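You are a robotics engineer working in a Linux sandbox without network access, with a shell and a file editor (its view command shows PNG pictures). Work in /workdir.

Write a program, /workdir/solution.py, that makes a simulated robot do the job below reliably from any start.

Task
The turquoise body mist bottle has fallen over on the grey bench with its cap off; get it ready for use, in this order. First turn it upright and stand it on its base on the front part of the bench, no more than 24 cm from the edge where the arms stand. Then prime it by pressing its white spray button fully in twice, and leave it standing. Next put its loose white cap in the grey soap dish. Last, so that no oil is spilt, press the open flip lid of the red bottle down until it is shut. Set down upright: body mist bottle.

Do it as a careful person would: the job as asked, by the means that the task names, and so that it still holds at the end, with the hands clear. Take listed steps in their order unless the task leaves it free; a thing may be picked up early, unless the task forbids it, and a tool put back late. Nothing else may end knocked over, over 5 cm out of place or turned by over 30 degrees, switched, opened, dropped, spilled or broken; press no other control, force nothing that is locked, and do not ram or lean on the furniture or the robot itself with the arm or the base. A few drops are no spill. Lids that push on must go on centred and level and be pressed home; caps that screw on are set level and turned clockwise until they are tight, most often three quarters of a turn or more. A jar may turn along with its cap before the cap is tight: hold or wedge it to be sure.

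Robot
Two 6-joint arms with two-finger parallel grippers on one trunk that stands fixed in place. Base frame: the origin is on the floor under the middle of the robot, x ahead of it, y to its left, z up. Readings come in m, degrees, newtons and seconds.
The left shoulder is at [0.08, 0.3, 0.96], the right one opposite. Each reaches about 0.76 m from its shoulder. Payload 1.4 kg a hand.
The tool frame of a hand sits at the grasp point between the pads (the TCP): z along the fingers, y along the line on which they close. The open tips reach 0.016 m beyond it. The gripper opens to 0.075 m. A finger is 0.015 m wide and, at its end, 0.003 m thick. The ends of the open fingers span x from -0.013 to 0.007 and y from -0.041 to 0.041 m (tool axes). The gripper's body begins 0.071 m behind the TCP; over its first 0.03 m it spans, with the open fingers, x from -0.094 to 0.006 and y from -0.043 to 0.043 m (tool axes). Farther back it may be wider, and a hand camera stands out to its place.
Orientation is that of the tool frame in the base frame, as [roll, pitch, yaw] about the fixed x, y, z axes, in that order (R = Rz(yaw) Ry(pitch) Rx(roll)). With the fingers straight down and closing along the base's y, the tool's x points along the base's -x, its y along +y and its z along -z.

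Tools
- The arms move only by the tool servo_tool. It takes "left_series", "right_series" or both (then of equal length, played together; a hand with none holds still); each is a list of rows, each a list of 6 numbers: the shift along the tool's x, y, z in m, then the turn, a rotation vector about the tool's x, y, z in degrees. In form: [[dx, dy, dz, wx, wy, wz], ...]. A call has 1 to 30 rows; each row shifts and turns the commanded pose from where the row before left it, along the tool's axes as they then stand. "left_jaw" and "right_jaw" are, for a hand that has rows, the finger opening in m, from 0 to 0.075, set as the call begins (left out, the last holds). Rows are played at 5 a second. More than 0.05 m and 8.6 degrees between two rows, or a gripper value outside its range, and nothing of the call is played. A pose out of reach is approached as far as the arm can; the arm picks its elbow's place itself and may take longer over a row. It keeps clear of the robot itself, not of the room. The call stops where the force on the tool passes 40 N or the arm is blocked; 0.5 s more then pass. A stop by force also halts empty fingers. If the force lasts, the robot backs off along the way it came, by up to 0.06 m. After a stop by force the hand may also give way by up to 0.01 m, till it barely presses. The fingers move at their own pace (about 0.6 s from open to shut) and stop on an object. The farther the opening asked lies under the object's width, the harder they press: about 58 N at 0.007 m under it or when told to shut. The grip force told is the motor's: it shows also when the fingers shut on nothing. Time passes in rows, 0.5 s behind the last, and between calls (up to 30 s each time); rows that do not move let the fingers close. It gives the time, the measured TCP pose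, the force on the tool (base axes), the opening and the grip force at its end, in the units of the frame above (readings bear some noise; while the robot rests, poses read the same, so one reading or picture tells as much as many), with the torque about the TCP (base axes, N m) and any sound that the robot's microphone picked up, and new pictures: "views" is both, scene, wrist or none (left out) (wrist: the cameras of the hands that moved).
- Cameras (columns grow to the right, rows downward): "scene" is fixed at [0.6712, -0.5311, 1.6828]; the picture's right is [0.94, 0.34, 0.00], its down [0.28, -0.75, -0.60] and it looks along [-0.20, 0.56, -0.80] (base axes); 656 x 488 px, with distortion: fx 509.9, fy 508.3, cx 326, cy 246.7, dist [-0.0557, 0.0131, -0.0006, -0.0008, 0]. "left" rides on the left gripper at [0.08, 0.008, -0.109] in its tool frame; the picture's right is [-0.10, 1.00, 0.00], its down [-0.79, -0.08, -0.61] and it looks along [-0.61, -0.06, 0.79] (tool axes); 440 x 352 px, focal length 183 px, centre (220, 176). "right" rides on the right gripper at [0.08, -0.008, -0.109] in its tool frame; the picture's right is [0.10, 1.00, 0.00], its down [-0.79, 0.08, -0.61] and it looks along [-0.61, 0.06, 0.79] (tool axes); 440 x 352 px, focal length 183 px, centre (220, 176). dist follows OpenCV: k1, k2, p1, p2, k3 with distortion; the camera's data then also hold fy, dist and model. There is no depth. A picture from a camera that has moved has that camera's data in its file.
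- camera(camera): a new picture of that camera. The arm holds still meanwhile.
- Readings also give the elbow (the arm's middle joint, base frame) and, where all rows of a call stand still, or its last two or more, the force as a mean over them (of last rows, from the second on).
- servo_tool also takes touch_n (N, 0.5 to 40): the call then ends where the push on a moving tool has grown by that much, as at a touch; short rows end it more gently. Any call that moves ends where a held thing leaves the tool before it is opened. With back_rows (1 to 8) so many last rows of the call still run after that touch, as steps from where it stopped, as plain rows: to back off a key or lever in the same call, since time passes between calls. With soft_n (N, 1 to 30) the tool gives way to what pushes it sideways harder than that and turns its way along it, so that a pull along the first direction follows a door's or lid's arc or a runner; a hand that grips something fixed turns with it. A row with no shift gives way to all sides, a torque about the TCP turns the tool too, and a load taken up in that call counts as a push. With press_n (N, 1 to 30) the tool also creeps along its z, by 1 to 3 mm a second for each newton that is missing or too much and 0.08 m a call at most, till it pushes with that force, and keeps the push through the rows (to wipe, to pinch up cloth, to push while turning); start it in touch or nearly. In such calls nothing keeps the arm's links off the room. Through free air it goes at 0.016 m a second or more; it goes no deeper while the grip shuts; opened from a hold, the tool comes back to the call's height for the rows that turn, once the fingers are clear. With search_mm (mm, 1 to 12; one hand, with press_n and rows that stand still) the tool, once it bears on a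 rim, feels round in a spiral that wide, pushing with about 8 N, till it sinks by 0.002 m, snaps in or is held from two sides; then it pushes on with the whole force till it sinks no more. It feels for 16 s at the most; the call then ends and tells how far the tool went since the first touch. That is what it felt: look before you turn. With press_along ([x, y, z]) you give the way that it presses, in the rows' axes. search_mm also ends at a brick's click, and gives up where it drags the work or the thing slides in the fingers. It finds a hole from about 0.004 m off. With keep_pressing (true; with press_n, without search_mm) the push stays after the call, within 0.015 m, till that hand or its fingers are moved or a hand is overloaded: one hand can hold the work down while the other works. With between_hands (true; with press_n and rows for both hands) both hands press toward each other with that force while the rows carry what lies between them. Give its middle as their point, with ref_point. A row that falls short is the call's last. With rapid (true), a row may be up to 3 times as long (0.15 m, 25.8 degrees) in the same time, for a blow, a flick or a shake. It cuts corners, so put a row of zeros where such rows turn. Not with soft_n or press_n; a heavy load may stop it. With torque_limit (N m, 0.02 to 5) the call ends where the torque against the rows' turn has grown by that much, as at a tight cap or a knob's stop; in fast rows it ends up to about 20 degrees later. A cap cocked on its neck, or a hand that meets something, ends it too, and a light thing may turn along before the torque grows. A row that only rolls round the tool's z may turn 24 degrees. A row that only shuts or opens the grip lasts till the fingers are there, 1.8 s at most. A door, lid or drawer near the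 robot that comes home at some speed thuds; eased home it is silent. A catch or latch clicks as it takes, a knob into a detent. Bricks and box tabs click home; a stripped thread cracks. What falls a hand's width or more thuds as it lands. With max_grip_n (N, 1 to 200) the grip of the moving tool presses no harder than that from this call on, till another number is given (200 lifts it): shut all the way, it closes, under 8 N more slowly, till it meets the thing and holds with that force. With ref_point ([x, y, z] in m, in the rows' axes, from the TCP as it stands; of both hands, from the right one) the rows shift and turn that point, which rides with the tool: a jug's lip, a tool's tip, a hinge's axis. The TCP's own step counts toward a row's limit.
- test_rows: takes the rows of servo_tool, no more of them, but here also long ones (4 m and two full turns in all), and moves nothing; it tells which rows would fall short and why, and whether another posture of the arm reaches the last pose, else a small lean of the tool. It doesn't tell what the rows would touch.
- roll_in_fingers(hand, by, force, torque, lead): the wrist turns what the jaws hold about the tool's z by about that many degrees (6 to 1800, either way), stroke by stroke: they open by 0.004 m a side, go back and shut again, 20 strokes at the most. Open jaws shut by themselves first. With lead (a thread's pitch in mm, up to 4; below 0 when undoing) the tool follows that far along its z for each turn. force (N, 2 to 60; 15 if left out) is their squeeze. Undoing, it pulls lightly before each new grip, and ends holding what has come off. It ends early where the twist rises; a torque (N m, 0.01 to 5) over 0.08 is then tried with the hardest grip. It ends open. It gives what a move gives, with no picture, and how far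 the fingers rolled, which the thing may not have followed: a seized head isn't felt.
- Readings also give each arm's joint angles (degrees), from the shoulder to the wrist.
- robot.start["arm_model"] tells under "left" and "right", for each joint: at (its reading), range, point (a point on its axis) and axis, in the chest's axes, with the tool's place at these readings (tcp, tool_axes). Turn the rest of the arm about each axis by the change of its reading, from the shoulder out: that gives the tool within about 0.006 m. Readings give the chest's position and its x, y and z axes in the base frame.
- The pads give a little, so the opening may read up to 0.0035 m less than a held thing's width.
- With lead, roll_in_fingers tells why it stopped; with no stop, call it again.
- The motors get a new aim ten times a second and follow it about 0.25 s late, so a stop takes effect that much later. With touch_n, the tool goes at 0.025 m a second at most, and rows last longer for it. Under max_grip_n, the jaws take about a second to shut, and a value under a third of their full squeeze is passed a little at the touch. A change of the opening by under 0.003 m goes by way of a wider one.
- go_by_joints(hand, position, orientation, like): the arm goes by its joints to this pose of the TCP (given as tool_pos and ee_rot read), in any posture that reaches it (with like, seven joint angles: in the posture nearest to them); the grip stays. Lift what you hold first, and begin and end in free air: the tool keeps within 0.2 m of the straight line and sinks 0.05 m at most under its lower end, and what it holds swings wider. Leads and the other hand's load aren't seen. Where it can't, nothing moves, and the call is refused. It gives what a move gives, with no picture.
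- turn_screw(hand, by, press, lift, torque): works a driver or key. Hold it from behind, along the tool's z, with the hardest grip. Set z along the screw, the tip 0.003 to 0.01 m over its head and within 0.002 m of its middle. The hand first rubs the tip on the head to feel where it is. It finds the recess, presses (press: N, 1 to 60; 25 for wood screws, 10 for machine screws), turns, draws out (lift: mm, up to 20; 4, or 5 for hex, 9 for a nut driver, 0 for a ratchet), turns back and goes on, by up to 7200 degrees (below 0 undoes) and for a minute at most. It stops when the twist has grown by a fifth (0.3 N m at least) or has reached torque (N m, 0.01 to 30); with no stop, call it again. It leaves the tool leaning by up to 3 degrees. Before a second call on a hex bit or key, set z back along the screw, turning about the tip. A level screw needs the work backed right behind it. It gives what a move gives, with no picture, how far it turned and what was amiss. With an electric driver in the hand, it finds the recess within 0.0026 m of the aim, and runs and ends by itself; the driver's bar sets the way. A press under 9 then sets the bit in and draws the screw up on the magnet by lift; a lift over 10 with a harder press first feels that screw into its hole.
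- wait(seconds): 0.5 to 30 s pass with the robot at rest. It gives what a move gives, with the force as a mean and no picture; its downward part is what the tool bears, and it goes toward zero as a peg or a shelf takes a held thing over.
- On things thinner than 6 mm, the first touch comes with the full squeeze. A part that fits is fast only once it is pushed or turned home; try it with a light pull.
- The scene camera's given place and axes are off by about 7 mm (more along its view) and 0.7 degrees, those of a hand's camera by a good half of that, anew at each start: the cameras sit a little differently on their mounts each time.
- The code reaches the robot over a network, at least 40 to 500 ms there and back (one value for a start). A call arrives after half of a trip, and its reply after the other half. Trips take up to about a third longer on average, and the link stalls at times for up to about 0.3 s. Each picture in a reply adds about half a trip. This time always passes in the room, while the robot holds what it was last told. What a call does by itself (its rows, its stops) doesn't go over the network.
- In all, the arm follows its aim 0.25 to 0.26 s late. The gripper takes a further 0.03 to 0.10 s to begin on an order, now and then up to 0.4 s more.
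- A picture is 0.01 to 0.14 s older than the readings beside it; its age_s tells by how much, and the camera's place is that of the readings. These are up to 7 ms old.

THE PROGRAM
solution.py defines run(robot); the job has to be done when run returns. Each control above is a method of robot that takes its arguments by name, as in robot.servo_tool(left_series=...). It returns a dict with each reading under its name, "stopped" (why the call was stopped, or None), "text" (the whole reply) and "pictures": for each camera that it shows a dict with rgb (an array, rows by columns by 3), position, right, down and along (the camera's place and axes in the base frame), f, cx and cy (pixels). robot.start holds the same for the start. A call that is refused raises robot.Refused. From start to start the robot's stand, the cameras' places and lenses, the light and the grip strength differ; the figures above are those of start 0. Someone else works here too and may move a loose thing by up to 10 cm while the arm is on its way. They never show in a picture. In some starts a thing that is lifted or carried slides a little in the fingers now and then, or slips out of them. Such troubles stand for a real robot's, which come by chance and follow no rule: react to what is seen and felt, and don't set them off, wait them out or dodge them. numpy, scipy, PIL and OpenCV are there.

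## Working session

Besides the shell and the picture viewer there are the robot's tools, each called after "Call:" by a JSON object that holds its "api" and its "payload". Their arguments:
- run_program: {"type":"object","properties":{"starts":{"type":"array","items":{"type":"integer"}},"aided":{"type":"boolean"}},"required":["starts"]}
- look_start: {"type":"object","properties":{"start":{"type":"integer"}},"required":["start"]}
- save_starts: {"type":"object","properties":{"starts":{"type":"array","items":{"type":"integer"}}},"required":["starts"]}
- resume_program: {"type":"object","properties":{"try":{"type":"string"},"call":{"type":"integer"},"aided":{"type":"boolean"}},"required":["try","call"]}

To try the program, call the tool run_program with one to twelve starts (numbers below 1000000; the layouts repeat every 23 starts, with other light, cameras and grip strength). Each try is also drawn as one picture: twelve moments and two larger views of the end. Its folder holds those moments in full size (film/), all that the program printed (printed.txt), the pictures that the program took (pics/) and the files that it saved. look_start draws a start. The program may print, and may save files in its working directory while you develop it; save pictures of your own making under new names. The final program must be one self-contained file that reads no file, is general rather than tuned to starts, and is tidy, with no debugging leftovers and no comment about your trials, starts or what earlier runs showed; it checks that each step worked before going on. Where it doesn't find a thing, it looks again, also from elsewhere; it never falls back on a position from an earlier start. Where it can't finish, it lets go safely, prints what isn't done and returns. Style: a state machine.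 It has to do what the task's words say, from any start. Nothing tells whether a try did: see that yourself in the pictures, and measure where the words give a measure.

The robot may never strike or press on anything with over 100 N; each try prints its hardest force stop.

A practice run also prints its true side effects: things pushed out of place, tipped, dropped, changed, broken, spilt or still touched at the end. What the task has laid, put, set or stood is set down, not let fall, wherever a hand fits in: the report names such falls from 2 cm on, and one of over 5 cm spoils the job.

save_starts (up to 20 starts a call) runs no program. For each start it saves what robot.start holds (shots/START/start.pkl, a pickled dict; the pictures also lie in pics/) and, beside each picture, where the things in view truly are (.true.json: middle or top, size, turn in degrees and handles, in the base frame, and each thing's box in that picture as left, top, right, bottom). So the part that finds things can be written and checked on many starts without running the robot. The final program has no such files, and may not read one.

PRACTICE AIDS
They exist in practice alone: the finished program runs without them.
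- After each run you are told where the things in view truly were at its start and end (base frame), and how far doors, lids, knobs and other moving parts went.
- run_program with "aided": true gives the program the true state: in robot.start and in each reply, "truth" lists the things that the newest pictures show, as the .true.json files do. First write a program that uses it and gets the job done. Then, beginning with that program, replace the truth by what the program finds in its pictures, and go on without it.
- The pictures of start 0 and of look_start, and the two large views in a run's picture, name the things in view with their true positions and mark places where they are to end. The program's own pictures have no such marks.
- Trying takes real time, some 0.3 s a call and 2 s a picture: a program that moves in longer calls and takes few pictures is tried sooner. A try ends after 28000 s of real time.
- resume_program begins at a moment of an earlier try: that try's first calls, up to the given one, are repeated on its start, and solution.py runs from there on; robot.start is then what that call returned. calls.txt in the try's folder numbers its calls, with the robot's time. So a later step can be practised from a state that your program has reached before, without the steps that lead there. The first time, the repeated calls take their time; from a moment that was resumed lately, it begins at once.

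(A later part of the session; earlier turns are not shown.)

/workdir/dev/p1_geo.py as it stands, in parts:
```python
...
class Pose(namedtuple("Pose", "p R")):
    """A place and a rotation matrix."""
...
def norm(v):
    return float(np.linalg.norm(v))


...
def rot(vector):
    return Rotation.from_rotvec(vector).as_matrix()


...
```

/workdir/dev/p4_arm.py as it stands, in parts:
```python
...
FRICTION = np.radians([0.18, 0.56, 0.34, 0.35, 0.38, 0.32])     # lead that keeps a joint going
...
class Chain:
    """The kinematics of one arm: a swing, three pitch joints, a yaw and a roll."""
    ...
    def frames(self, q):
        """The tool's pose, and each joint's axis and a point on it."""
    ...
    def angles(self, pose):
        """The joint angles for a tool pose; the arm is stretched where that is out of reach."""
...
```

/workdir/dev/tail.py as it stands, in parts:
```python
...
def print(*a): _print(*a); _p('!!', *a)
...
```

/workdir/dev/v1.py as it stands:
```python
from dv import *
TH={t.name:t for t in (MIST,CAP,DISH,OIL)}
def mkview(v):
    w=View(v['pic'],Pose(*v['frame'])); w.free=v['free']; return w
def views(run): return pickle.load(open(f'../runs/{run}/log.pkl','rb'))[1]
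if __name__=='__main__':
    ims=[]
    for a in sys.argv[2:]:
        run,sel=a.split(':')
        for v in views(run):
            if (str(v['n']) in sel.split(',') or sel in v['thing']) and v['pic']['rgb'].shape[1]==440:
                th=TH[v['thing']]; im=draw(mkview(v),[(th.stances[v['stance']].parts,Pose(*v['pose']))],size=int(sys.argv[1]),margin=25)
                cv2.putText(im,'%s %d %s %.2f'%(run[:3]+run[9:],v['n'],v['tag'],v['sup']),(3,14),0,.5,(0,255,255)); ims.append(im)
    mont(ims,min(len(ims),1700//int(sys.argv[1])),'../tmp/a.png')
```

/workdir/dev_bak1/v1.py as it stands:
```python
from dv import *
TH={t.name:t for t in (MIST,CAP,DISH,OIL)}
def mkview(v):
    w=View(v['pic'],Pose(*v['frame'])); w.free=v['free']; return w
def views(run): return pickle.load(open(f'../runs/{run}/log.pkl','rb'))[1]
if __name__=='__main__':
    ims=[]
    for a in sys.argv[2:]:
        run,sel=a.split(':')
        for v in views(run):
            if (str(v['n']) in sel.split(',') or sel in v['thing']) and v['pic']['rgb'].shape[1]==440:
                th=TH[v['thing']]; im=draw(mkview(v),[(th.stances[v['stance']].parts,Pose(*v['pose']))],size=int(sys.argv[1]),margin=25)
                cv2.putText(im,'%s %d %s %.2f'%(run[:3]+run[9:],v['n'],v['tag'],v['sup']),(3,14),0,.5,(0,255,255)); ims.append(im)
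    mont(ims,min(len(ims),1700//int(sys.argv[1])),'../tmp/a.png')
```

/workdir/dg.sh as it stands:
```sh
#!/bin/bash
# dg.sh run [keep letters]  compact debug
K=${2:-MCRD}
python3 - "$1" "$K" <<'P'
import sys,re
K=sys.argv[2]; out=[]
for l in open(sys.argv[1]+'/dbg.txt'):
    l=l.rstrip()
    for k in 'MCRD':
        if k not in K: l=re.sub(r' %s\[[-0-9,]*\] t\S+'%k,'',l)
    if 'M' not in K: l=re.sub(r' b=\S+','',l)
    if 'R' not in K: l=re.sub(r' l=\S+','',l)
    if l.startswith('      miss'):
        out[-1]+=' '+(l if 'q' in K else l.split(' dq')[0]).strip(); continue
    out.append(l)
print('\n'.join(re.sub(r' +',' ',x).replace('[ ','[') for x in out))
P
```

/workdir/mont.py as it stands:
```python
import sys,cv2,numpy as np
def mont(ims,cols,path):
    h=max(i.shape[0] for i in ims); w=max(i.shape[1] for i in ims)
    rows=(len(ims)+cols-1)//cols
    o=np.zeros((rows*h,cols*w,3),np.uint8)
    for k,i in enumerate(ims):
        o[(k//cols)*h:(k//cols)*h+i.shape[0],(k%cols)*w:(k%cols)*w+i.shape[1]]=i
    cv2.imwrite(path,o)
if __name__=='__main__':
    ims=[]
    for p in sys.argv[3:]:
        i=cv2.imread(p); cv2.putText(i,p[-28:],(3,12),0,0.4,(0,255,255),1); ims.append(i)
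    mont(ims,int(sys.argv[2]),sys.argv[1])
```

```bash
cd /workdir; for s in 022_start10 022_start11 022_start13 022_start12 020_start3 020_start4 020_start7; do echo $s; ./dg.sh runs/$s R | grep -A60 ' opening 60' | grep -E 'hinge|shut_lid/(glide|trace|press|settle)' | cut -c1-130 | sed 's/shut_lid.//' ; done
```

```text
022_start10
 hinge [721.4 10.5 1011.6]
 84 t188 glide l n7 [722.2 5.6 1065.8] g6.1 | R[720,-10,932] t0 l=60.0 miss [-0.1 0.4 5.8]
 85 t191 settle l n12 [722. 5.2 1059.1] g6.1 | R[720,-10,932] t0 l=60.0 miss [-0.3 0. -0.9]
 86 t194 glide l n10 [722.8 4.8 1052.5] g6.1 | R[720,-9,932] t0 l=57.6 miss [0.5 -0.4 3.5]
 87 t196 trace l n9 [722.7 -6.8 1047.1] g6.1 | R[720,-10,932] t0 l=40.1 miss [0.4 0.8 3.2]
 hinge [721.3 5.7 1012.1]
 89 t199 trace l n11 [722.6 -19.8 1031.6] g6.1 click | R[720,-10,932] t0 l=-0.0 miss [0.4 -0.4 2.6]
 90 t200 press_lid/push l n4 [722.9 -20.4 1030.6] g6.1 | R[720,-10,932] t0 l=-0.0
 91 t202 press_lid/push l n5 [723.5 -20.5 1031.3] g6.1 | R[720,-10,932] t0 l=-0.0
022_start11
 hinge [678.7 4. 1001.8]
 92 t218 glide l n6 [681.8 -3.8 1045. ] g5.9 | R[670,-10,932] t0 l=60.0 miss [0.1 -0.9 -4.9]
 93 t222 settle l n12 [680.8 -4.7 1051.5] g5.9 | R[670,-10,932] t0 l=60.0 miss [-0.9 -1.8 1.6]
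 94 t225 settle l n13 [681.2 -3.3 1051.9] g5.9 | R[670,-10,932] t0 l=60.0 miss [-0.5 -0.4 2. ]
 95 t227 glide l n10 [681.4 -3.3 1040.8] g5.9 | R[670,-10,932] t0 l=58.1 miss [-0.3 -0.4 1.9]
 96 t230 trace l n9 [682.8 -14.5 1037.4] g5.9 | R[670,-10,932] t0 l=47.0 miss [0.6 0.9 4. ]
 hinge [679.8 3.7 1002.2]
 98 t233 trace l n11 [682.5 -26.3 1022.6] g5.9 click | R[670,-10,932] t0 l=-0.0 miss [0.5 0.4 4.5]
 99 t234 press_lid/push l n4 [682.5 -26.4 1020.3] g5.9 | R[670,-10,932] t0 l=-0.0
100 t236 press_lid/push l n5 [682.5 -26.5 1020.7] g5.9 | R[670,-10,932] t0 l=-0.0
022_start13
 hinge [721.6 11.7 1015.3]
 86 t222 glide l n7 [721.1 7. 1062.6] g5.9 | R[720,-10,932] t0 l=60.0 miss [-0.3 -0.2 -1.1]
 87 t225 glide l n10 [722.2 8. 1054.2] g5.9 | R[720,-10,932] t0 l=54.4 miss [0.8 0.8 1.5]
 88 t228 trace l n9 [721.5 -4.3 1051.5] g5.9 | R[720,-10,932] t0 l=43.7 miss [0.1 1.3 3.6]
 hinge [720.6 7.1 1015.9]
 90 t232 trace l n11 [721.7 -17. 1036.2] g5.9 click | R[720,-10,932] t0 l=-0.0 miss [0.3 0.7 3.1]
 91 t233 press_lid/push l n4 [721.6 -17.2 1034.5] g5.9 | R[720,-10,932] t0 l=-0.0
 92 t235 press_lid/push l n5 [722.1 -17.4 1035. ] g5.9 | R[720,-10,932] t0 l=-0.0
022_start12
 hinge [674.5 -41.1 1011.4]
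 86 t204 glide l n7 [675.8 -48.2 1053.6] g6.1 | R[670,-60,932] t0 l=59.1 miss [0. -1.1 -6.1]
 87 t207 settle l n12 [676.6 -47.4 1057.9] g6.1 | R[670,-60,932] t0 l=59.0 miss [0.8 -0.3 -1.8]
 88 t210 settle l n12 [676.5 -46.4 1058.9] g6.1 | R[670,-60,932] t0 l=59.0 miss [0.7 0.7 -0.8]
 89 t212 glide l n10 [675.5 -46.1 1053.2] g6.1 | R[670,-60,932] t0 l=57.6 miss [-0.3 1. 4.5]
 90 t215 trace l n9 [675. -58.4 1050.8] g6.1 | R[670,-60,932] t0 l=57.6 miss [-1.2 1.4 7.4]
 hinge [673.5 -46. 1012.5]
 92 t218 trace l n11 [675.4 -70.7 1041.9] g6.1 | R[670,-58,932] t1 l=26.4 miss [-1. 0.6 13.7]
 93 t220 press_lid/push l n4 [674.7 -70.6 1032.6] g6.1 click | R[670,-60,932] t0 l=-0.0
 94 t221 press_lid/push l n5 [675.2 -70. 1033. ] g6.1 | R[670,-60,932] t0 l=-0.0
020_start3
 hinge [662.9 -52. 1040.7]
 97 t231 glide l n7 [661.8 -56. 1088.8] g5.9 | R[670,-60,932] t0 l=60.0 miss [0.5 -0. -0.4]
 98 t234 glide l n10 [662.3 -57.5 1077.2] g5.9 | R[670,-56,932] t3 l=39.4 miss [1. -1.5 -1. ]
 99 t236 trace l n9 [662.8 -68.5 1074.1] g5.9 | R[670,-60,932] t0 l=31.9 miss [0.2 0.4 0.5]
 hinge [660.9 -52.4 1041.2]
101 t239 trace l n11 [664.6 -82.3 1060.3] g5.9 click | R[670,-60,932] t0 l=-0.0 miss [0.1 -1.1 1.1]
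102 t240 press_lid/push l n4 [664.9 -83.3 1060.1] g5.9 | R[670,-60,932] t0 l=-0.0
103 t242 press_lid/push l n5 [664.8 -82.9 1060.6] g5.9 | R[670,-60,932] t0 l=-0.0
020_start4
 hinge [741. 14.1 995.4]
 90 t220 glide l n7 [741.5 6.3 1039.7] g6.0 | R[720,-10,932] t0 l=60.0 miss [-0.5 -0.8 -3.6]
 91 t223 settle l n12 [741.7 7.6 1043.4] g6.0 | R[720,-10,932] t0 l=60.0 miss [-0.3 0.5 0.1]
 92 t226 glide l n10 [740.3 7.9 1040. ] g6.0 | R[720,-10,932] t0 l=60.0 miss [-1.7 0.8 7.6]
 93 t228 trace l n9 [741.2 -3.9 1022.7] g6.0 | R[720,-10,932] t0 l=19.4 miss [-0.5 1.4 -3.7]
 hinge [740.7 8.8 995.4]
 95 t232 trace l n11 [741.6 -13.9 1014.6] g6.0 click | R[720,-11,932] t1 l=-0.0 miss [0.6 2.3 3.8]
 96 t233 press_lid/push l n4 [742.4 -14.6 1014.2] g6.0 | R[721,-12,932] t1 l=-0.0
 97 t235 press_lid/push l n5 [742.6 -14.8 1014.7] g6.0 | R[721,-12,932] t1 l=-0.0
020_start7
 hinge [716.7 1.2 1023.6]
 90 t224 glide l n7 [717.8 -4.9 1063.8] g6.0 | R[720,-10,932] t0 l=50.7 miss [1.4 -0.5 -8.5]
 91 t227 settle l n12 [716.9 -4. 1069.6] g6.0 | R[720,-10,932] t0 l=50.7 miss [0.5 0.4 -2.7]
 92 t230 settle l n12 [716.1 -4.9 1075.6] g6.0 | R[720,-10,932] t0 l=50.7 miss [-0.3 -0.5 3.3]
 93 t233 settle l n12 [716.3 -4.4 1072. ] g6.0 | R[720,-10,932] t0 l=50.7 miss [-0.1 0. -0.3]
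 94 t236 glide l n10 [716.1 -4.4 1063. ] g6.0 | R[720,-10,932] t0 l=50.2 miss [-0.3 0. 1.7]
 95 t239 trace l n9 [716.6 -15.3 1063.2] g6.0 | R[720,-10,932] t0 l=48.2 miss [-0.3 1.9 6.8]
 hinge [716.6 0.1 1023.8]
 97 t242 trace l n11 [717.1 -27.9 1053.9] g6.0 | R[720,-8,932] t1 l=26.4 miss [-0.7 1.3 12.3]
 98 t244 press_lid/push l n4 [717.2 -27.7 1044. ] g6.0 click | R[720,-12,932] t1 l=-0.0
 99 t246 press_lid/push l n5 [716.9 -28.1 1044.4] g6.0 | R[720,-10,932] t0 l=-0.0
```

```bash
cd /workdir/dev; cat > t16.py <<'E'
from v1 import *
import re
def PP(r,s): return Pose(np.array(r[s+'_tool_pos']),Rotation.from_euler('xyz',r[s+'_ee_rot'],degrees=True).as_matrix())
F=np.degrees(FRICTION)
def load(pat):
  out=[]
  for d in sorted(glob.glob(pat)):
    L,V,st,P=pickle.load(open(d+'/log.pkl','rb')); miss={}; last=None
    for l in open(d+'/dbg.txt'):
        m=re.match(r' *(\d+) t\d+ ',l)
        if m: last=int(m.group(1))
        if l.startswith('      miss'): miss[last]=[np.array(x.split(),float) for x in re.findall(r'\[([^\]]*)\]',l)]
    for side in ('left','right'):
        ch=Chain(st,side); C=PP(st,side); calls=[]; qp=np.degrees(ch.angles(C)); bias=np.zeros(6)
        for n,where,name,k,r,T in L:
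            if name=='go_by_joints' and k['hand']==side: C=Pose(np.array(k['position']),Rotation.from_euler('xyz',k['orientation'],degrees=True).as_matrix())
            if name!='servo_tool' or side+'_series' not in k: continue
            for row in k[side+'_series']: C=C@Pose(np.array(row[:3]),rot(np.radians(row[3:])))
            if n not in miss: continue
            q=np.degrees(ch.angles(PP(r,side))); aim=np.degrees(ch.angles(C)); _,dq,b=miss[n]
            goal=q-dq; drag=aim-goal-bias; free=not np.allclose(b,bias,atol=.004)
            _,ax,pt=ch.frames(np.radians(q)); J=np.cross(ax,PP(r,side).p-pt).T*1000*np.pi/180
            calls.append(dict(n=n,where=where,q=q,move=q-qp,lead=aim-q,drag=drag,free=free,dq=dq,J=J,p=PP(r,side).p,load=r[side+'_finger_gap'])); qp=q; bias=b
        out.append((d[8:]+side[0],calls))
  return out
if __name__=='__main__':
  D=load('../runs/02[02]_*'); pickle.dump(D,open('../tmp/calls.pkl','wb'))
  for name,calls in D:
    if name in ('022_start9l','022_start12l'):
        print(name)
        for c in calls:
            if c['free']: print('%3d %-24s'%(c['n'],c['where'][:9]+'/'+c['where'].split('/')[-1]),' | '.join('%6.1f mv%6.1f dr%+.0f ld%+.2f'%(c['q'][j],c['move'][j],c['drag'][j]/F[j],c['lead'][j]) for j in (1,2,3)))
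E
python3 t16.py
```

```text
022_start12l
  2 begin/gli/glide             7.9 mv -18.7 dr-1 ld-0.48 |  107.0 mv  13.7 dr+1 ld+0.12 |   60.3 mv   0.2 dr+1 ld+0.29
  6 pick_mist/travel           21.9 mv  14.0 dr+1 ld+0.45 |   90.4 mv -16.7 dr+1 ld+0.61 |   33.9 mv -26.4 dr-1 ld-0.59
  8 pick_mist/glide            28.1 mv   6.2 dr+1 ld+0.27 |   91.0 mv   0.7 dr-0 ld+0.17 |   27.0 mv  -6.9 dr-1 ld-0.68
 10 pick_mist/glide            34.9 mv   6.7 dr+1 ld+0.78 |   87.9 mv  -3.1 dr-1 ld-0.69 |   22.8 mv  -4.2 dr-1 ld-0.32
 12 pick_mist/glide            35.0 mv   0.1 dr-1 ld-1.81 |   84.0 mv  -3.9 dr-1 ld-0.42 |   28.8 mv   6.0 dr+1 ld-0.89
 13 pick_mist/settle           33.6 mv  -1.3 dr-1 ld-1.62 |   84.5 mv   0.5 dr-1 ld-0.83 |   27.5 mv  -1.3 dr+1 ld-0.64
 15 stand_mis/carry            40.1 mv   6.4 dr+1 ld+0.06 |   77.4 mv  -7.1 dr+1 ld+0.43 |   56.9 mv  29.4 dr-1 ld-1.23
 17 stand_mis/glide            40.9 mv   0.9 dr+1 ld+0.22 |   79.9 mv   2.5 dr+1 ld-0.45 |   53.7 mv  -3.3 dr-1 ld-0.01
 27 stand_mis/draw_back        41.7 mv  -1.2 dr-0 ld-0.60 |   72.9 mv  -9.9 dr-1 ld-0.10 |   66.7 mv  18.7 dr+1 ld-0.05
 29 review/pa/travel            7.6 mv -34.1 dr-1 ld-0.75 |  106.9 mv  34.0 dr+1 ld+0.44 |   59.7 mv  -7.0 dr-1 ld-0.20
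 31 prime/app/travel           16.0 mv   8.4 dr+1 ld-0.08 |   63.3 mv -43.5 dr-1 ld+0.39 |   59.5 mv  -0.2 dr-1 ld-0.54
 33 prime/clo/glide            23.7 mv   7.7 dr+1 ld+0.75 |   56.2 mv  -7.2 dr-1 ld-0.49 |   64.8 mv   5.3 dr+1 ld+0.47
 35 prime/clo/glide            34.1 mv  10.4 dr+1 ld+0.31 |   43.7 mv -12.4 dr-1 ld+0.03 |   71.3 mv   6.5 dr+1 ld+0.13
 37 prime/tou/glide            32.7 mv  -1.4 dr-1 ld-1.28 |   48.6 mv   4.9 dr+1 ld+1.01 |   68.2 mv  -3.0 dr-1 ld-0.86
 38 prime/tou/settle           32.1 mv  -0.6 dr-1 ld-0.96 |   49.4 mv   0.8 dr+1 ld+0.43 |   67.6 mv  -0.6 dr-1 ld-0.46
 39 prime/tou/settle           31.9 mv  -0.1 dr-1 ld-0.78 |   49.2 mv  -0.2 dr+1 ld+0.45 |   67.9 mv   0.3 dr-1 ld-0.62
 46 prime/dra/draw_back        33.3 mv   2.0 dr+1 ld+0.17 |   44.5 mv  -7.5 dr-1 ld+0.27 |   70.6 mv   5.1 dr+1 ld-0.05
 48 prime/tou/glide            31.7 mv  -1.6 dr-1 ld-1.16 |   50.2 mv   5.7 dr+1 ld+0.87 |   66.8 mv  -3.8 dr-1 ld-0.66
 54 prime/dra/draw_back        32.8 mv   2.5 dr+1 ld-0.03 |   45.6 mv  -8.1 dr-1 ld+0.55 |   70.1 mv   5.7 dr+1 ld-0.28
 55 prime/dra/draw_back        33.7 mv   0.8 dr-1 ld-2.41 |   32.8 mv -12.8 dr+1 ld+3.46 |   80.9 mv  10.8 dr-1 ld-2.01
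 56 review/pa/travel            6.7 mv -26.9 dr-1 ld-0.55 |  108.5 mv  75.7 dr+1 ld+0.72 |   59.3 mv -21.5 dr-1 ld-0.58
 79 shut_lid//travel           33.2 mv  26.5 dr+1 ld+0.52 |   74.2 mv -34.2 dr-1 ld+0.05 |   -7.1 mv -66.5 dr-1 ld-1.07
 81 shut_lid//glide            36.4 mv   3.2 dr+1 ld+0.66 |   70.3 mv  -3.9 dr-1 ld-0.35 |   -7.0 mv   0.2 dr+1 ld+0.22
 82 shut_lid//glide            44.0 mv   7.6 dr+1 ld+0.78 |   58.4 mv -11.9 dr-1 ld-0.45 |   -2.9 mv   4.1 dr+1 ld+0.51
 84 shut_lid//glide            52.9 mv   8.9 dr+1 ld-0.11 |   43.2 mv -15.2 dr-1 ld+1.53 |    4.1 mv   6.9 dr+1 ld-0.96
 86 shut_lid//glide            52.0 mv  -0.9 dr-1 ld-1.41 |   47.5 mv   4.3 dr+1 ld+1.62 |    1.2 mv  -2.9 dr-1 ld-1.50
 87 shut_lid//settle           51.7 mv  -0.3 dr-1 ld-1.57 |   47.8 mv   0.3 dr+1 ld+1.48 |    0.4 mv  -0.8 dr-1 ld-1.03
 88 shut_lid//settle           51.5 mv  -0.1 dr-1 ld-1.54 |   47.8 mv  -0.0 dr+1 ld+1.47 |    0.7 mv   0.3 dr-1 ld-1.08
 95 shut_lid//draw_back        55.5 mv   1.0 dr+1 ld-0.07 |   40.3 mv  -7.3 dr-1 ld+0.85 |    3.5 mv   7.2 dr+1 ld-0.39
 96 shut_lid//draw_back        41.9 mv -13.5 dr-1 ld-1.53 |   63.2 mv  22.8 dr+1 ld+1.63 |   -5.4 mv  -8.9 dr-1 ld-1.43
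 99 review/pa/travel            7.0 mv -34.9 dr-1 ld-0.49 |  107.7 mv  44.6 dr+1 ld+0.67 |   59.7 mv  65.1 dr+1 ld-0.06
022_start9l
  2 begin/gli/glide             8.3 mv -18.3 dr-1 ld-0.89 |  106.7 mv  13.6 dr+1 ld+0.46 |   60.5 mv   0.6 dr+1 ld+0.06
  6 pick_mist/travel           17.6 mv   9.3 dr+1 ld+0.54 |   95.5 mv -11.2 dr+1 ld+0.33 |   32.3 mv -28.2 dr-1 ld-0.06
  8 pick_mist/glide            22.6 mv   4.9 dr+1 ld+0.72 |   89.4 mv  -6.1 dr-1 ld-0.80 |   34.9 mv   2.6 dr+1 ld+0.68
  9 pick_mist/glide            29.0 mv   6.4 dr+1 ld+0.59 |   87.5 mv  -1.9 dr-1 ld-0.40 |   30.4 mv  -4.4 dr-1 ld-0.49
 11 pick_mist/glide            35.4 mv   6.4 dr+1 ld+0.83 |   85.7 mv  -1.8 dr-1 ld-0.64 |   25.4 mv  -5.0 dr-1 ld-0.30
 13 pick_mist/glide            34.9 mv  -0.5 dr-1 ld-1.20 |   82.8 mv  -2.9 dr-1 ld-1.33 |   30.8 mv   5.4 dr+1 ld-0.05
 14 pick_mist/settle           34.6 mv  -0.2 dr-1 ld-1.70 |   81.4 mv  -1.4 dr-1 ld-0.64 |   31.1 mv   0.3 dr+1 ld-0.77
 16 stand_mis/carry            39.0 mv   4.4 dr+1 ld-0.15 |   79.5 mv  -1.9 dr+1 ld+0.79 |   54.0 mv  22.9 dr-1 ld-1.21
 18 stand_mis/glide            39.8 mv   0.7 dr+1 ld+0.20 |   82.7 mv   3.2 dr+1 ld-0.11 |   50.7 mv  -3.4 dr-1 ld-0.46
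 27 stand_mis/draw_back        40.4 mv  -1.1 dr+0 ld-0.34 |   76.2 mv  -8.8 dr-1 ld-0.37 |   63.9 mv  18.2 dr+1 ld+0.40
 29 review/pa/travel            7.5 mv -32.9 dr-1 ld-0.59 |  106.8 mv  30.6 dr+1 ld+0.32 |   59.9 mv  -4.0 dr-1 ld-0.07
 31 prime/app/travel           14.8 mv   7.3 dr+1 ld-0.24 |   64.0 mv -42.7 dr-1 ld+0.26 |   61.8 mv   1.8 dr+1 ld-0.19
 33 prime/clo/glide            15.7 mv   0.9 dr+1 ld+0.12 |   63.0 mv  -1.0 dr-1 ld+0.24 |   59.8 mv  -2.0 dr-1 ld-0.57
 34 prime/clo/glide            23.5 mv   7.8 dr+1 ld+0.09 |   55.4 mv  -7.6 dr-1 ld+0.31 |   64.0 mv   4.2 dr+1 ld+0.06
 36 prime/clo/glide            31.5 mv   8.0 dr+1 ld+0.64 |   46.7 mv  -8.6 dr-1 ld-0.21 |   68.5 mv   4.5 dr+1 ld+0.27
 38 prime/tou/glide            31.4 mv  -0.1 dr-1 ld-1.57 |   49.8 mv   3.1 dr+1 ld+1.88 |   66.4 mv  -2.1 dr-1 ld-1.50
 44 prime/dra/draw_back        31.5 mv   1.8 dr+1 ld+0.40 |   47.4 mv  -6.6 dr-1 ld-0.16 |   67.3 mv   4.2 dr+1 ld+0.29
 46 prime/tou/glide            29.9 mv  -1.5 dr-1 ld-1.11 |   52.7 mv   5.3 dr+1 ld+0.79 |   64.0 mv  -3.4 dr-1 ld-0.53
 47 prime/tou/settle           30.2 mv   0.3 dr-1 ld-1.46 |   51.8 mv  -0.9 dr+1 ld+1.64 |   64.6 mv   0.6 dr-1 ld-1.08
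 53 prime/dra/draw_back        30.3 mv   1.5 dr+1 ld+0.09 |   49.5 mv  -6.0 dr-1 ld+0.29 |   66.0 mv   4.0 dr+1 ld+0.01
 54 prime/dra/draw_back        31.2 mv   0.9 dr+1 ld-0.00 |   36.5 mv -13.0 dr-1 ld+0.67 |   78.0 mv  11.9 dr+1 ld-0.13
 55 review/pa/travel            7.5 mv -23.6 dr-1 ld-0.65 |  107.5 mv  71.0 dr+1 ld+0.55 |   59.5 mv -18.5 dr-1 ld-0.09
 79 shut_lid//travel           30.7 mv  23.1 dr+1 ld+0.57 |   77.5 mv -30.0 dr-1 ld+0.12 |   -7.8 mv -67.3 dr-1 ld-0.68
 81 shut_lid//glide            34.1 mv   3.5 dr+1 ld+0.50 |   71.0 mv  -6.5 dr-1 ld-0.10 |   -4.8 mv   3.0 dr+1 ld+0.02
 82 shut_lid//glide            41.5 mv   7.4 dr+1 ld+0.52 |   59.9 mv -11.1 dr-1 ld-0.15 |   -1.5 mv   3.3 dr+1 ld+0.28
 84 shut_lid//glide            51.6 mv  10.1 dr+1 ld-0.24 |   42.7 mv -17.1 dr-1 ld+1.79 |    5.6 mv   7.1 dr+1 ld-0.94
 86 shut_lid//glide            51.4 mv  -0.2 dr-1 ld-1.71 |   46.5 mv   3.7 dr+1 ld+1.74 |    2.9 mv  -2.7 dr-1 ld-1.36
 87 shut_lid//settle           50.4 mv  -1.0 dr-1 ld-1.36 |   47.5 mv   1.0 dr+1 ld+0.82 |    2.0 mv  -1.0 dr-1 ld-0.61
 95 shut_lid//draw_back        56.8 mv   1.8 dr+1 ld+0.12 |   34.8 mv  -9.3 dr-1 ld+1.07 |    7.7 mv   7.7 dr+1 ld-0.44
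 96 shut_lid//draw_back        42.4 mv -14.3 dr-1 ld-1.70 |   60.1 mv  25.3 dr+1 ld+1.79 |   -2.4 mv -10.1 dr-1 ld-1.37
 99 review/pa/travel            7.4 mv -35.0 dr+1 ld+0.08 |  107.8 mv  47.7 dr-1 ld+0.09 |   59.5 mv  61.9 dr-1 ld-0.62
```

```bash
cd /workdir/dev; cat > t17.py <<'E'
from dv import *
from scipy.optimize import minimize
D=pickle.load(open('../tmp/calls.pkl','rb')); F=np.degrees(FRICTION)
def sim(x,kind,verbose=False):
    E=[]
    for name,calls in D:
        b=np.zeros(6); f=np.zeros(6); P=np.tile(np.diag([.1,x[3]**2]),(6,1,1)); qp=None; held=False
        for c in calls:
            if not c['free']: continue
            s=c['drag']/F; reach=norm(c['p'][:2]-[.08,.3 if name[-1]=='l' else -.3])
            F0=F.copy(); F0[1]=x[0]+x[1]*(reach-.5); F0[2]=x[6]; F0[3]=x[7]
            h=.035<c['load']<.05
            ok=(np.abs(s)>.95)&((np.abs(c['move'])>.25)|('settle' in c['where']))
            inn=c['lead']-(b+s*(F0+f)); e=c['J']@inn
            if qp is not None and h==held and c['where'].split('/')[-1] in('glide','settle','draw_back'): E.append((*e,'lid' in c['where'],'prime' in c['where']))
            if kind=='old':
                learnt=np.where(ok,c['lead']-s*F0,np.clip(b,c['lead']-F0,c['lead']+F0)); b=b+(learnt-b)*(x[4] if norm(e)<6 else x[5])
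            else:
                mv=0 if qp is None else np.abs(c['q']-qp)[1:4].max()
                for j in range(6):
                    P[j,0,0]+=x[4]**2+x[5]**2*mv/10+(h!=held)*1.0
                    H=np.array([1,s[j]]); R=x[2]**2*(1 if ok[j] else 9)
                    K=P[j]@H/(H@P[j]@H+R); b[j]+=K[0]*inn[j]; f[j]+=K[1]*inn[j]; P[j]-=np.outer(K,H@P[j])
            qp=c['q']; held=h
        if verbose and kind=='kf': print(name,f.round(2))
    E=np.array(E)
    if verbose:
        for nm,m in (('all',E[:,3]>-1),('lid',E[:,3]>0),('prime',E[:,4]>0)): print('  ',nm,m.sum(),'rms',np.sqrt((E[m,:3]**2).mean(0)).round(2),'max',np.abs(E[m,:3]).max(0).round(1))
    return np.mean(np.sum(E[:,:3]**2,1))
x=np.array([.56,0,.2,.15,.55,.9,.34,.35]); sim(x,'old',True)
r=minimize(sim,x+[0,.5,0,0,0,0,0,0],args=('old',),method='Nelder-Mead',options=dict(maxfev=400)); print(r.x.round(2)); sim(r.x,'old',True)
x=np.array([.6,.8,.2,.15,.1,.2,.34,.35]); sim(x,'kf',True)
r=minimize(sim,x,args=('kf',),method='Nelder-Mead',options=dict(maxfev=400)); print(r.x.round(2)); sim(r.x,'kf',True)
E
time python3 t17.py
```

```text
   all 268 rms [0.81 0.85 2.94] max [ 2.5  3.1 11.5]
   lid 191 rms [0.83 0.9  3.09] max [ 2.5  3.1 11.5]
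   prime 88 rms [0.77 0.78 2.01] max [2.5 1.9 9.5]
[0.66 0.89 0.19 0.09 0.41 0.9  0.39 0.34]
   all 268 rms [0.77 0.83 2.32] max [ 2.5  2.9 11.4]
   lid 191 rms [0.79 0.88 2.37] max [ 2.5  2.9 11.4]
   prime 88 rms [0.73 0.78 2.16] max [ 2.4  1.9 11. ]
020_start3l [ 0.01  0.17  0.19  0.08 -0.1  -0.06]
020_start3r [-0.04  0.09 -0.   -0.03 -0.15 -0.03]
020_start4l [ 0.01 -0.06  0.09  0.13 -0.04 -0.01]
020_start4r [ 0.02  0.14 -0.04  0.09 -0.02  0.06]
020_start7l [-0.01  0.08  0.05  0.08  0.05 -0.03]
020_start7r [ 0.03  0.1  -0.14  0.1  -0.02 -0.09]
022_start10l [-0.03  0.04  0.2   0.14 -0.14 -0.04]
022_start10r [-0.03  0.08  0.02  0.06 -0.14 -0.03]
022_start11l [ 0.05  0.1   0.07 -0.05 -0.07 -0.05]
022_start11r [-0.03  0.13  0.04 -0.   -0.12 -0.1 ]
022_start12l [-0.02  0.08  0.04  0.02 -0.13 -0.07]
022_start12r [ 0.04  0.08 -0.19  0.2  -0.03  0.05]
022_start13l [-0.02  0.25  0.35  0.23 -0.17 -0.1 ]
022_start13r [ 0.02  0.16  0.   -0.11 -0.07 -0.  ]
022_start8l [-0.03  0.18  0.17  0.2  -0.05 -0.06]
022_start8r [ 0.01  0.08 -0.05 -0.01 -0.12 -0.03]
022_start9l [-0.02  0.1   0.11  0.02 -0.1  -0.01]
022_start9r [ 0.    0.13  0.05  0.05 -0.09  0.02]
   all 268 rms [0.87 0.8  2.4 ] max [2.8 3.  9.5]
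   lid 191 rms [0.9  0.85 2.53] max [2.8 3.  9.5]
   prime 88 rms [0.93 0.75 1.95] max [2.6 1.8 8.3]
[ 0.67  0.9   0.12  0.02  0.   -0.    0.35  0.33]
020_start3l [ 0.01  0.03  0.06  0.03 -0.03 -0.01]
020_start3r [-0.   -0.01  0.01  0.01 -0.02 -0.  ]
020_start4l [ 0.01 -0.04  0.02  0.04 -0.03 -0.  ]
020_start4r [ 0.    0.02  0.01  0.01 -0.    0.02]
020_start7l [ 0.01  0.02  0.03  0.04 -0.    0.  ]
020_start7r [ 0.    0.   -0.    0.02  0.   -0.01]
022_start10l [-0.01  0.01  0.07  0.04 -0.05 -0.01]
022_start10r [-0.    0.    0.    0.02 -0.02 -0.01]
022_start11l [ 0.01  0.02  0.01 -0.04 -0.02 -0.02]
022_start11r [-0.    0.01  0.    0.   -0.03 -0.02]
022_start12l [-0.    0.02  0.04  0.01 -0.04 -0.02]
022_start12r [ 0.01  0.   -0.03  0.04 -0.    0.01]
022_start13l [-0.    0.05  0.1   0.05 -0.06 -0.02]
022_start13r [ 0.01  0.02 -0.   -0.01 -0.01  0.  ]
022_start8l [-0.01  0.03  0.04  0.05 -0.02 -0.02]
022_start8r [ 0.    0.   -0.02  0.   -0.03 -0.01]
022_start9l [-0.01  0.02  0.05  0.   -0.03  0.  ]
022_start9r [ 0.    0.01  0.01  0.01 -0.02 -0.  ]
   all 268 rms [0.82 0.92 2.06] max [ 2.5  3.  10.4]
   lid 191 rms [0.84 1.   2.13] max [ 2.5  3.  10.4]
   prime 88 rms [0.78 0.83 1.81] max [2.5 2.1 8.9]
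real	0m15.763s
user	0m15.851s
sys	0m0.100s
```

```bash
cd /workdir/dev; cat > t17.py <<'E'
from dv import *
from scipy.optimize import minimize
D=pickle.load(open('../tmp/calls.pkl','rb')); F=np.degrees(FRICTION)
def sim(x,verbose=False):
    E=[]
    for name,calls in D:
        b=np.zeros(6); qp=None; held=False; n=0
        for c in calls:
            if not c['free']: continue
            s=c['drag']/F; lever=np.abs(c['J'][2])*180/np.pi/1000
            F0=F.copy(); F0[1]=x[0]+x[1]*lever[1]; F0[2]=x[2]+x[3]*lever[2]; F0[3]=x[4]+x[5]*lever[3]; F0[4]=x[8]; F0[0]=x[9]
            h=.035<c['load']<.05
            if h!=held: n=0
            ok=(np.abs(s)>.95)&((np.abs(c['move'])>.25)|('settle' in c['where']))
            inn=c['lead']-(b+s*F0); e=c['J']@inn; w=c['where'].split('/')[-1]
            if qp is not None and h==held and w in('glide','settle','draw_back'): E.append((*e,'shut_lid' in c['where'],'prime' in c['where'],w=='settle','cap' in c['where']))
            n+=1
            learnt=np.where(ok,c['lead']-s*F0,np.clip(b,c['lead']-F0,c['lead']+F0)); b=b+(learnt-b)*max(x[7]/n if n==1 else 1/n*x[10],x[6])
            qp=c['q']; held=h
    E=np.array(E)
    if verbose:
        for nm,m in (('all',E[:,3]>-1),('lid',E[:,3]>0),('prime',E[:,4]>0),('settle',E[:,5]>0),('cap',E[:,6]>0)): print('  ',nm,m.sum(),'rms',np.sqrt((E[m,:3]**2).mean(0)).round(2),'mean',E[m,:3].mean(0).round(1),'max',np.abs(E[m,:3]).max(0).round(1))
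    return np.mean(np.sum(E[:,:3]**2,1))
x=np.array([.22,.9,.34,0,.35,0,.25,.9,.38,.18,1]); sim(x,True)
r=minimize(sim,x+[0,0,0,.1,0,.1,0,0,0,0,0],method='Powell',options=dict(maxfev=1500)); print(r.x.round(2)); sim(r.x,True)
for g in (.1,.2,.3,.4,.5): y=r.x.copy(); y[6]=g; print(g,round(sim(y),2))
E
time python3 t17.py
```

```text
   all 268 rms [0.81 0.89 2.19] mean [-0.  0. -0.] max [ 2.4  3.1 11.2]
   lid 66 rms [0.79 0.91 2.77] mean [-0.2 -0.2  0.1] max [ 2.1  2.9 11.2]
   prime 88 rms [0.74 0.79 1.98] mean [ 0.1  0.  -0.6] max [2.4 2.  9.2]
   settle 52 rms [0.72 0.73 2.61] mean [-0.1  0.1  0.1] max [ 1.4  1.7 11.2]
   cap 65 rms [0.83 0.83 2.01] mean [-0.2  0.3  0.1] max [2.1 2.4 8.1]
[ 0.21  0.91  0.34  0.09  0.29  0.29 -9.85  1.03  0.12  0.13  1.61]
   all 268 rms [0.8  0.78 2.04] mean [-0.1 -0.1 -0. ] max [ 2.7  2.6 10.1]
   lid 66 rms [0.76 0.83 2.56] mean [-0.2 -0.1 -0. ] max [ 2.   2.6 10.1]
   prime 88 rms [0.78 0.75 1.75] mean [ 0.1 -0.  -0.3] max [2.4 2.4 8.5]
   settle 52 rms [0.65 0.68 2.52] mean [-0.1  0.   0.1] max [ 1.4  1.5 10.1]
   cap 65 rms [0.89 0.69 2.12] mean [-0.2  0.1  0.2] max [2.7 2.3 7.7]
0.1 5.44
0.2 5.56
0.3 5.69
0.4 5.89
0.5 6.13
real	0m4.944s
user	0m5.074s
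sys	0m0.060s
```

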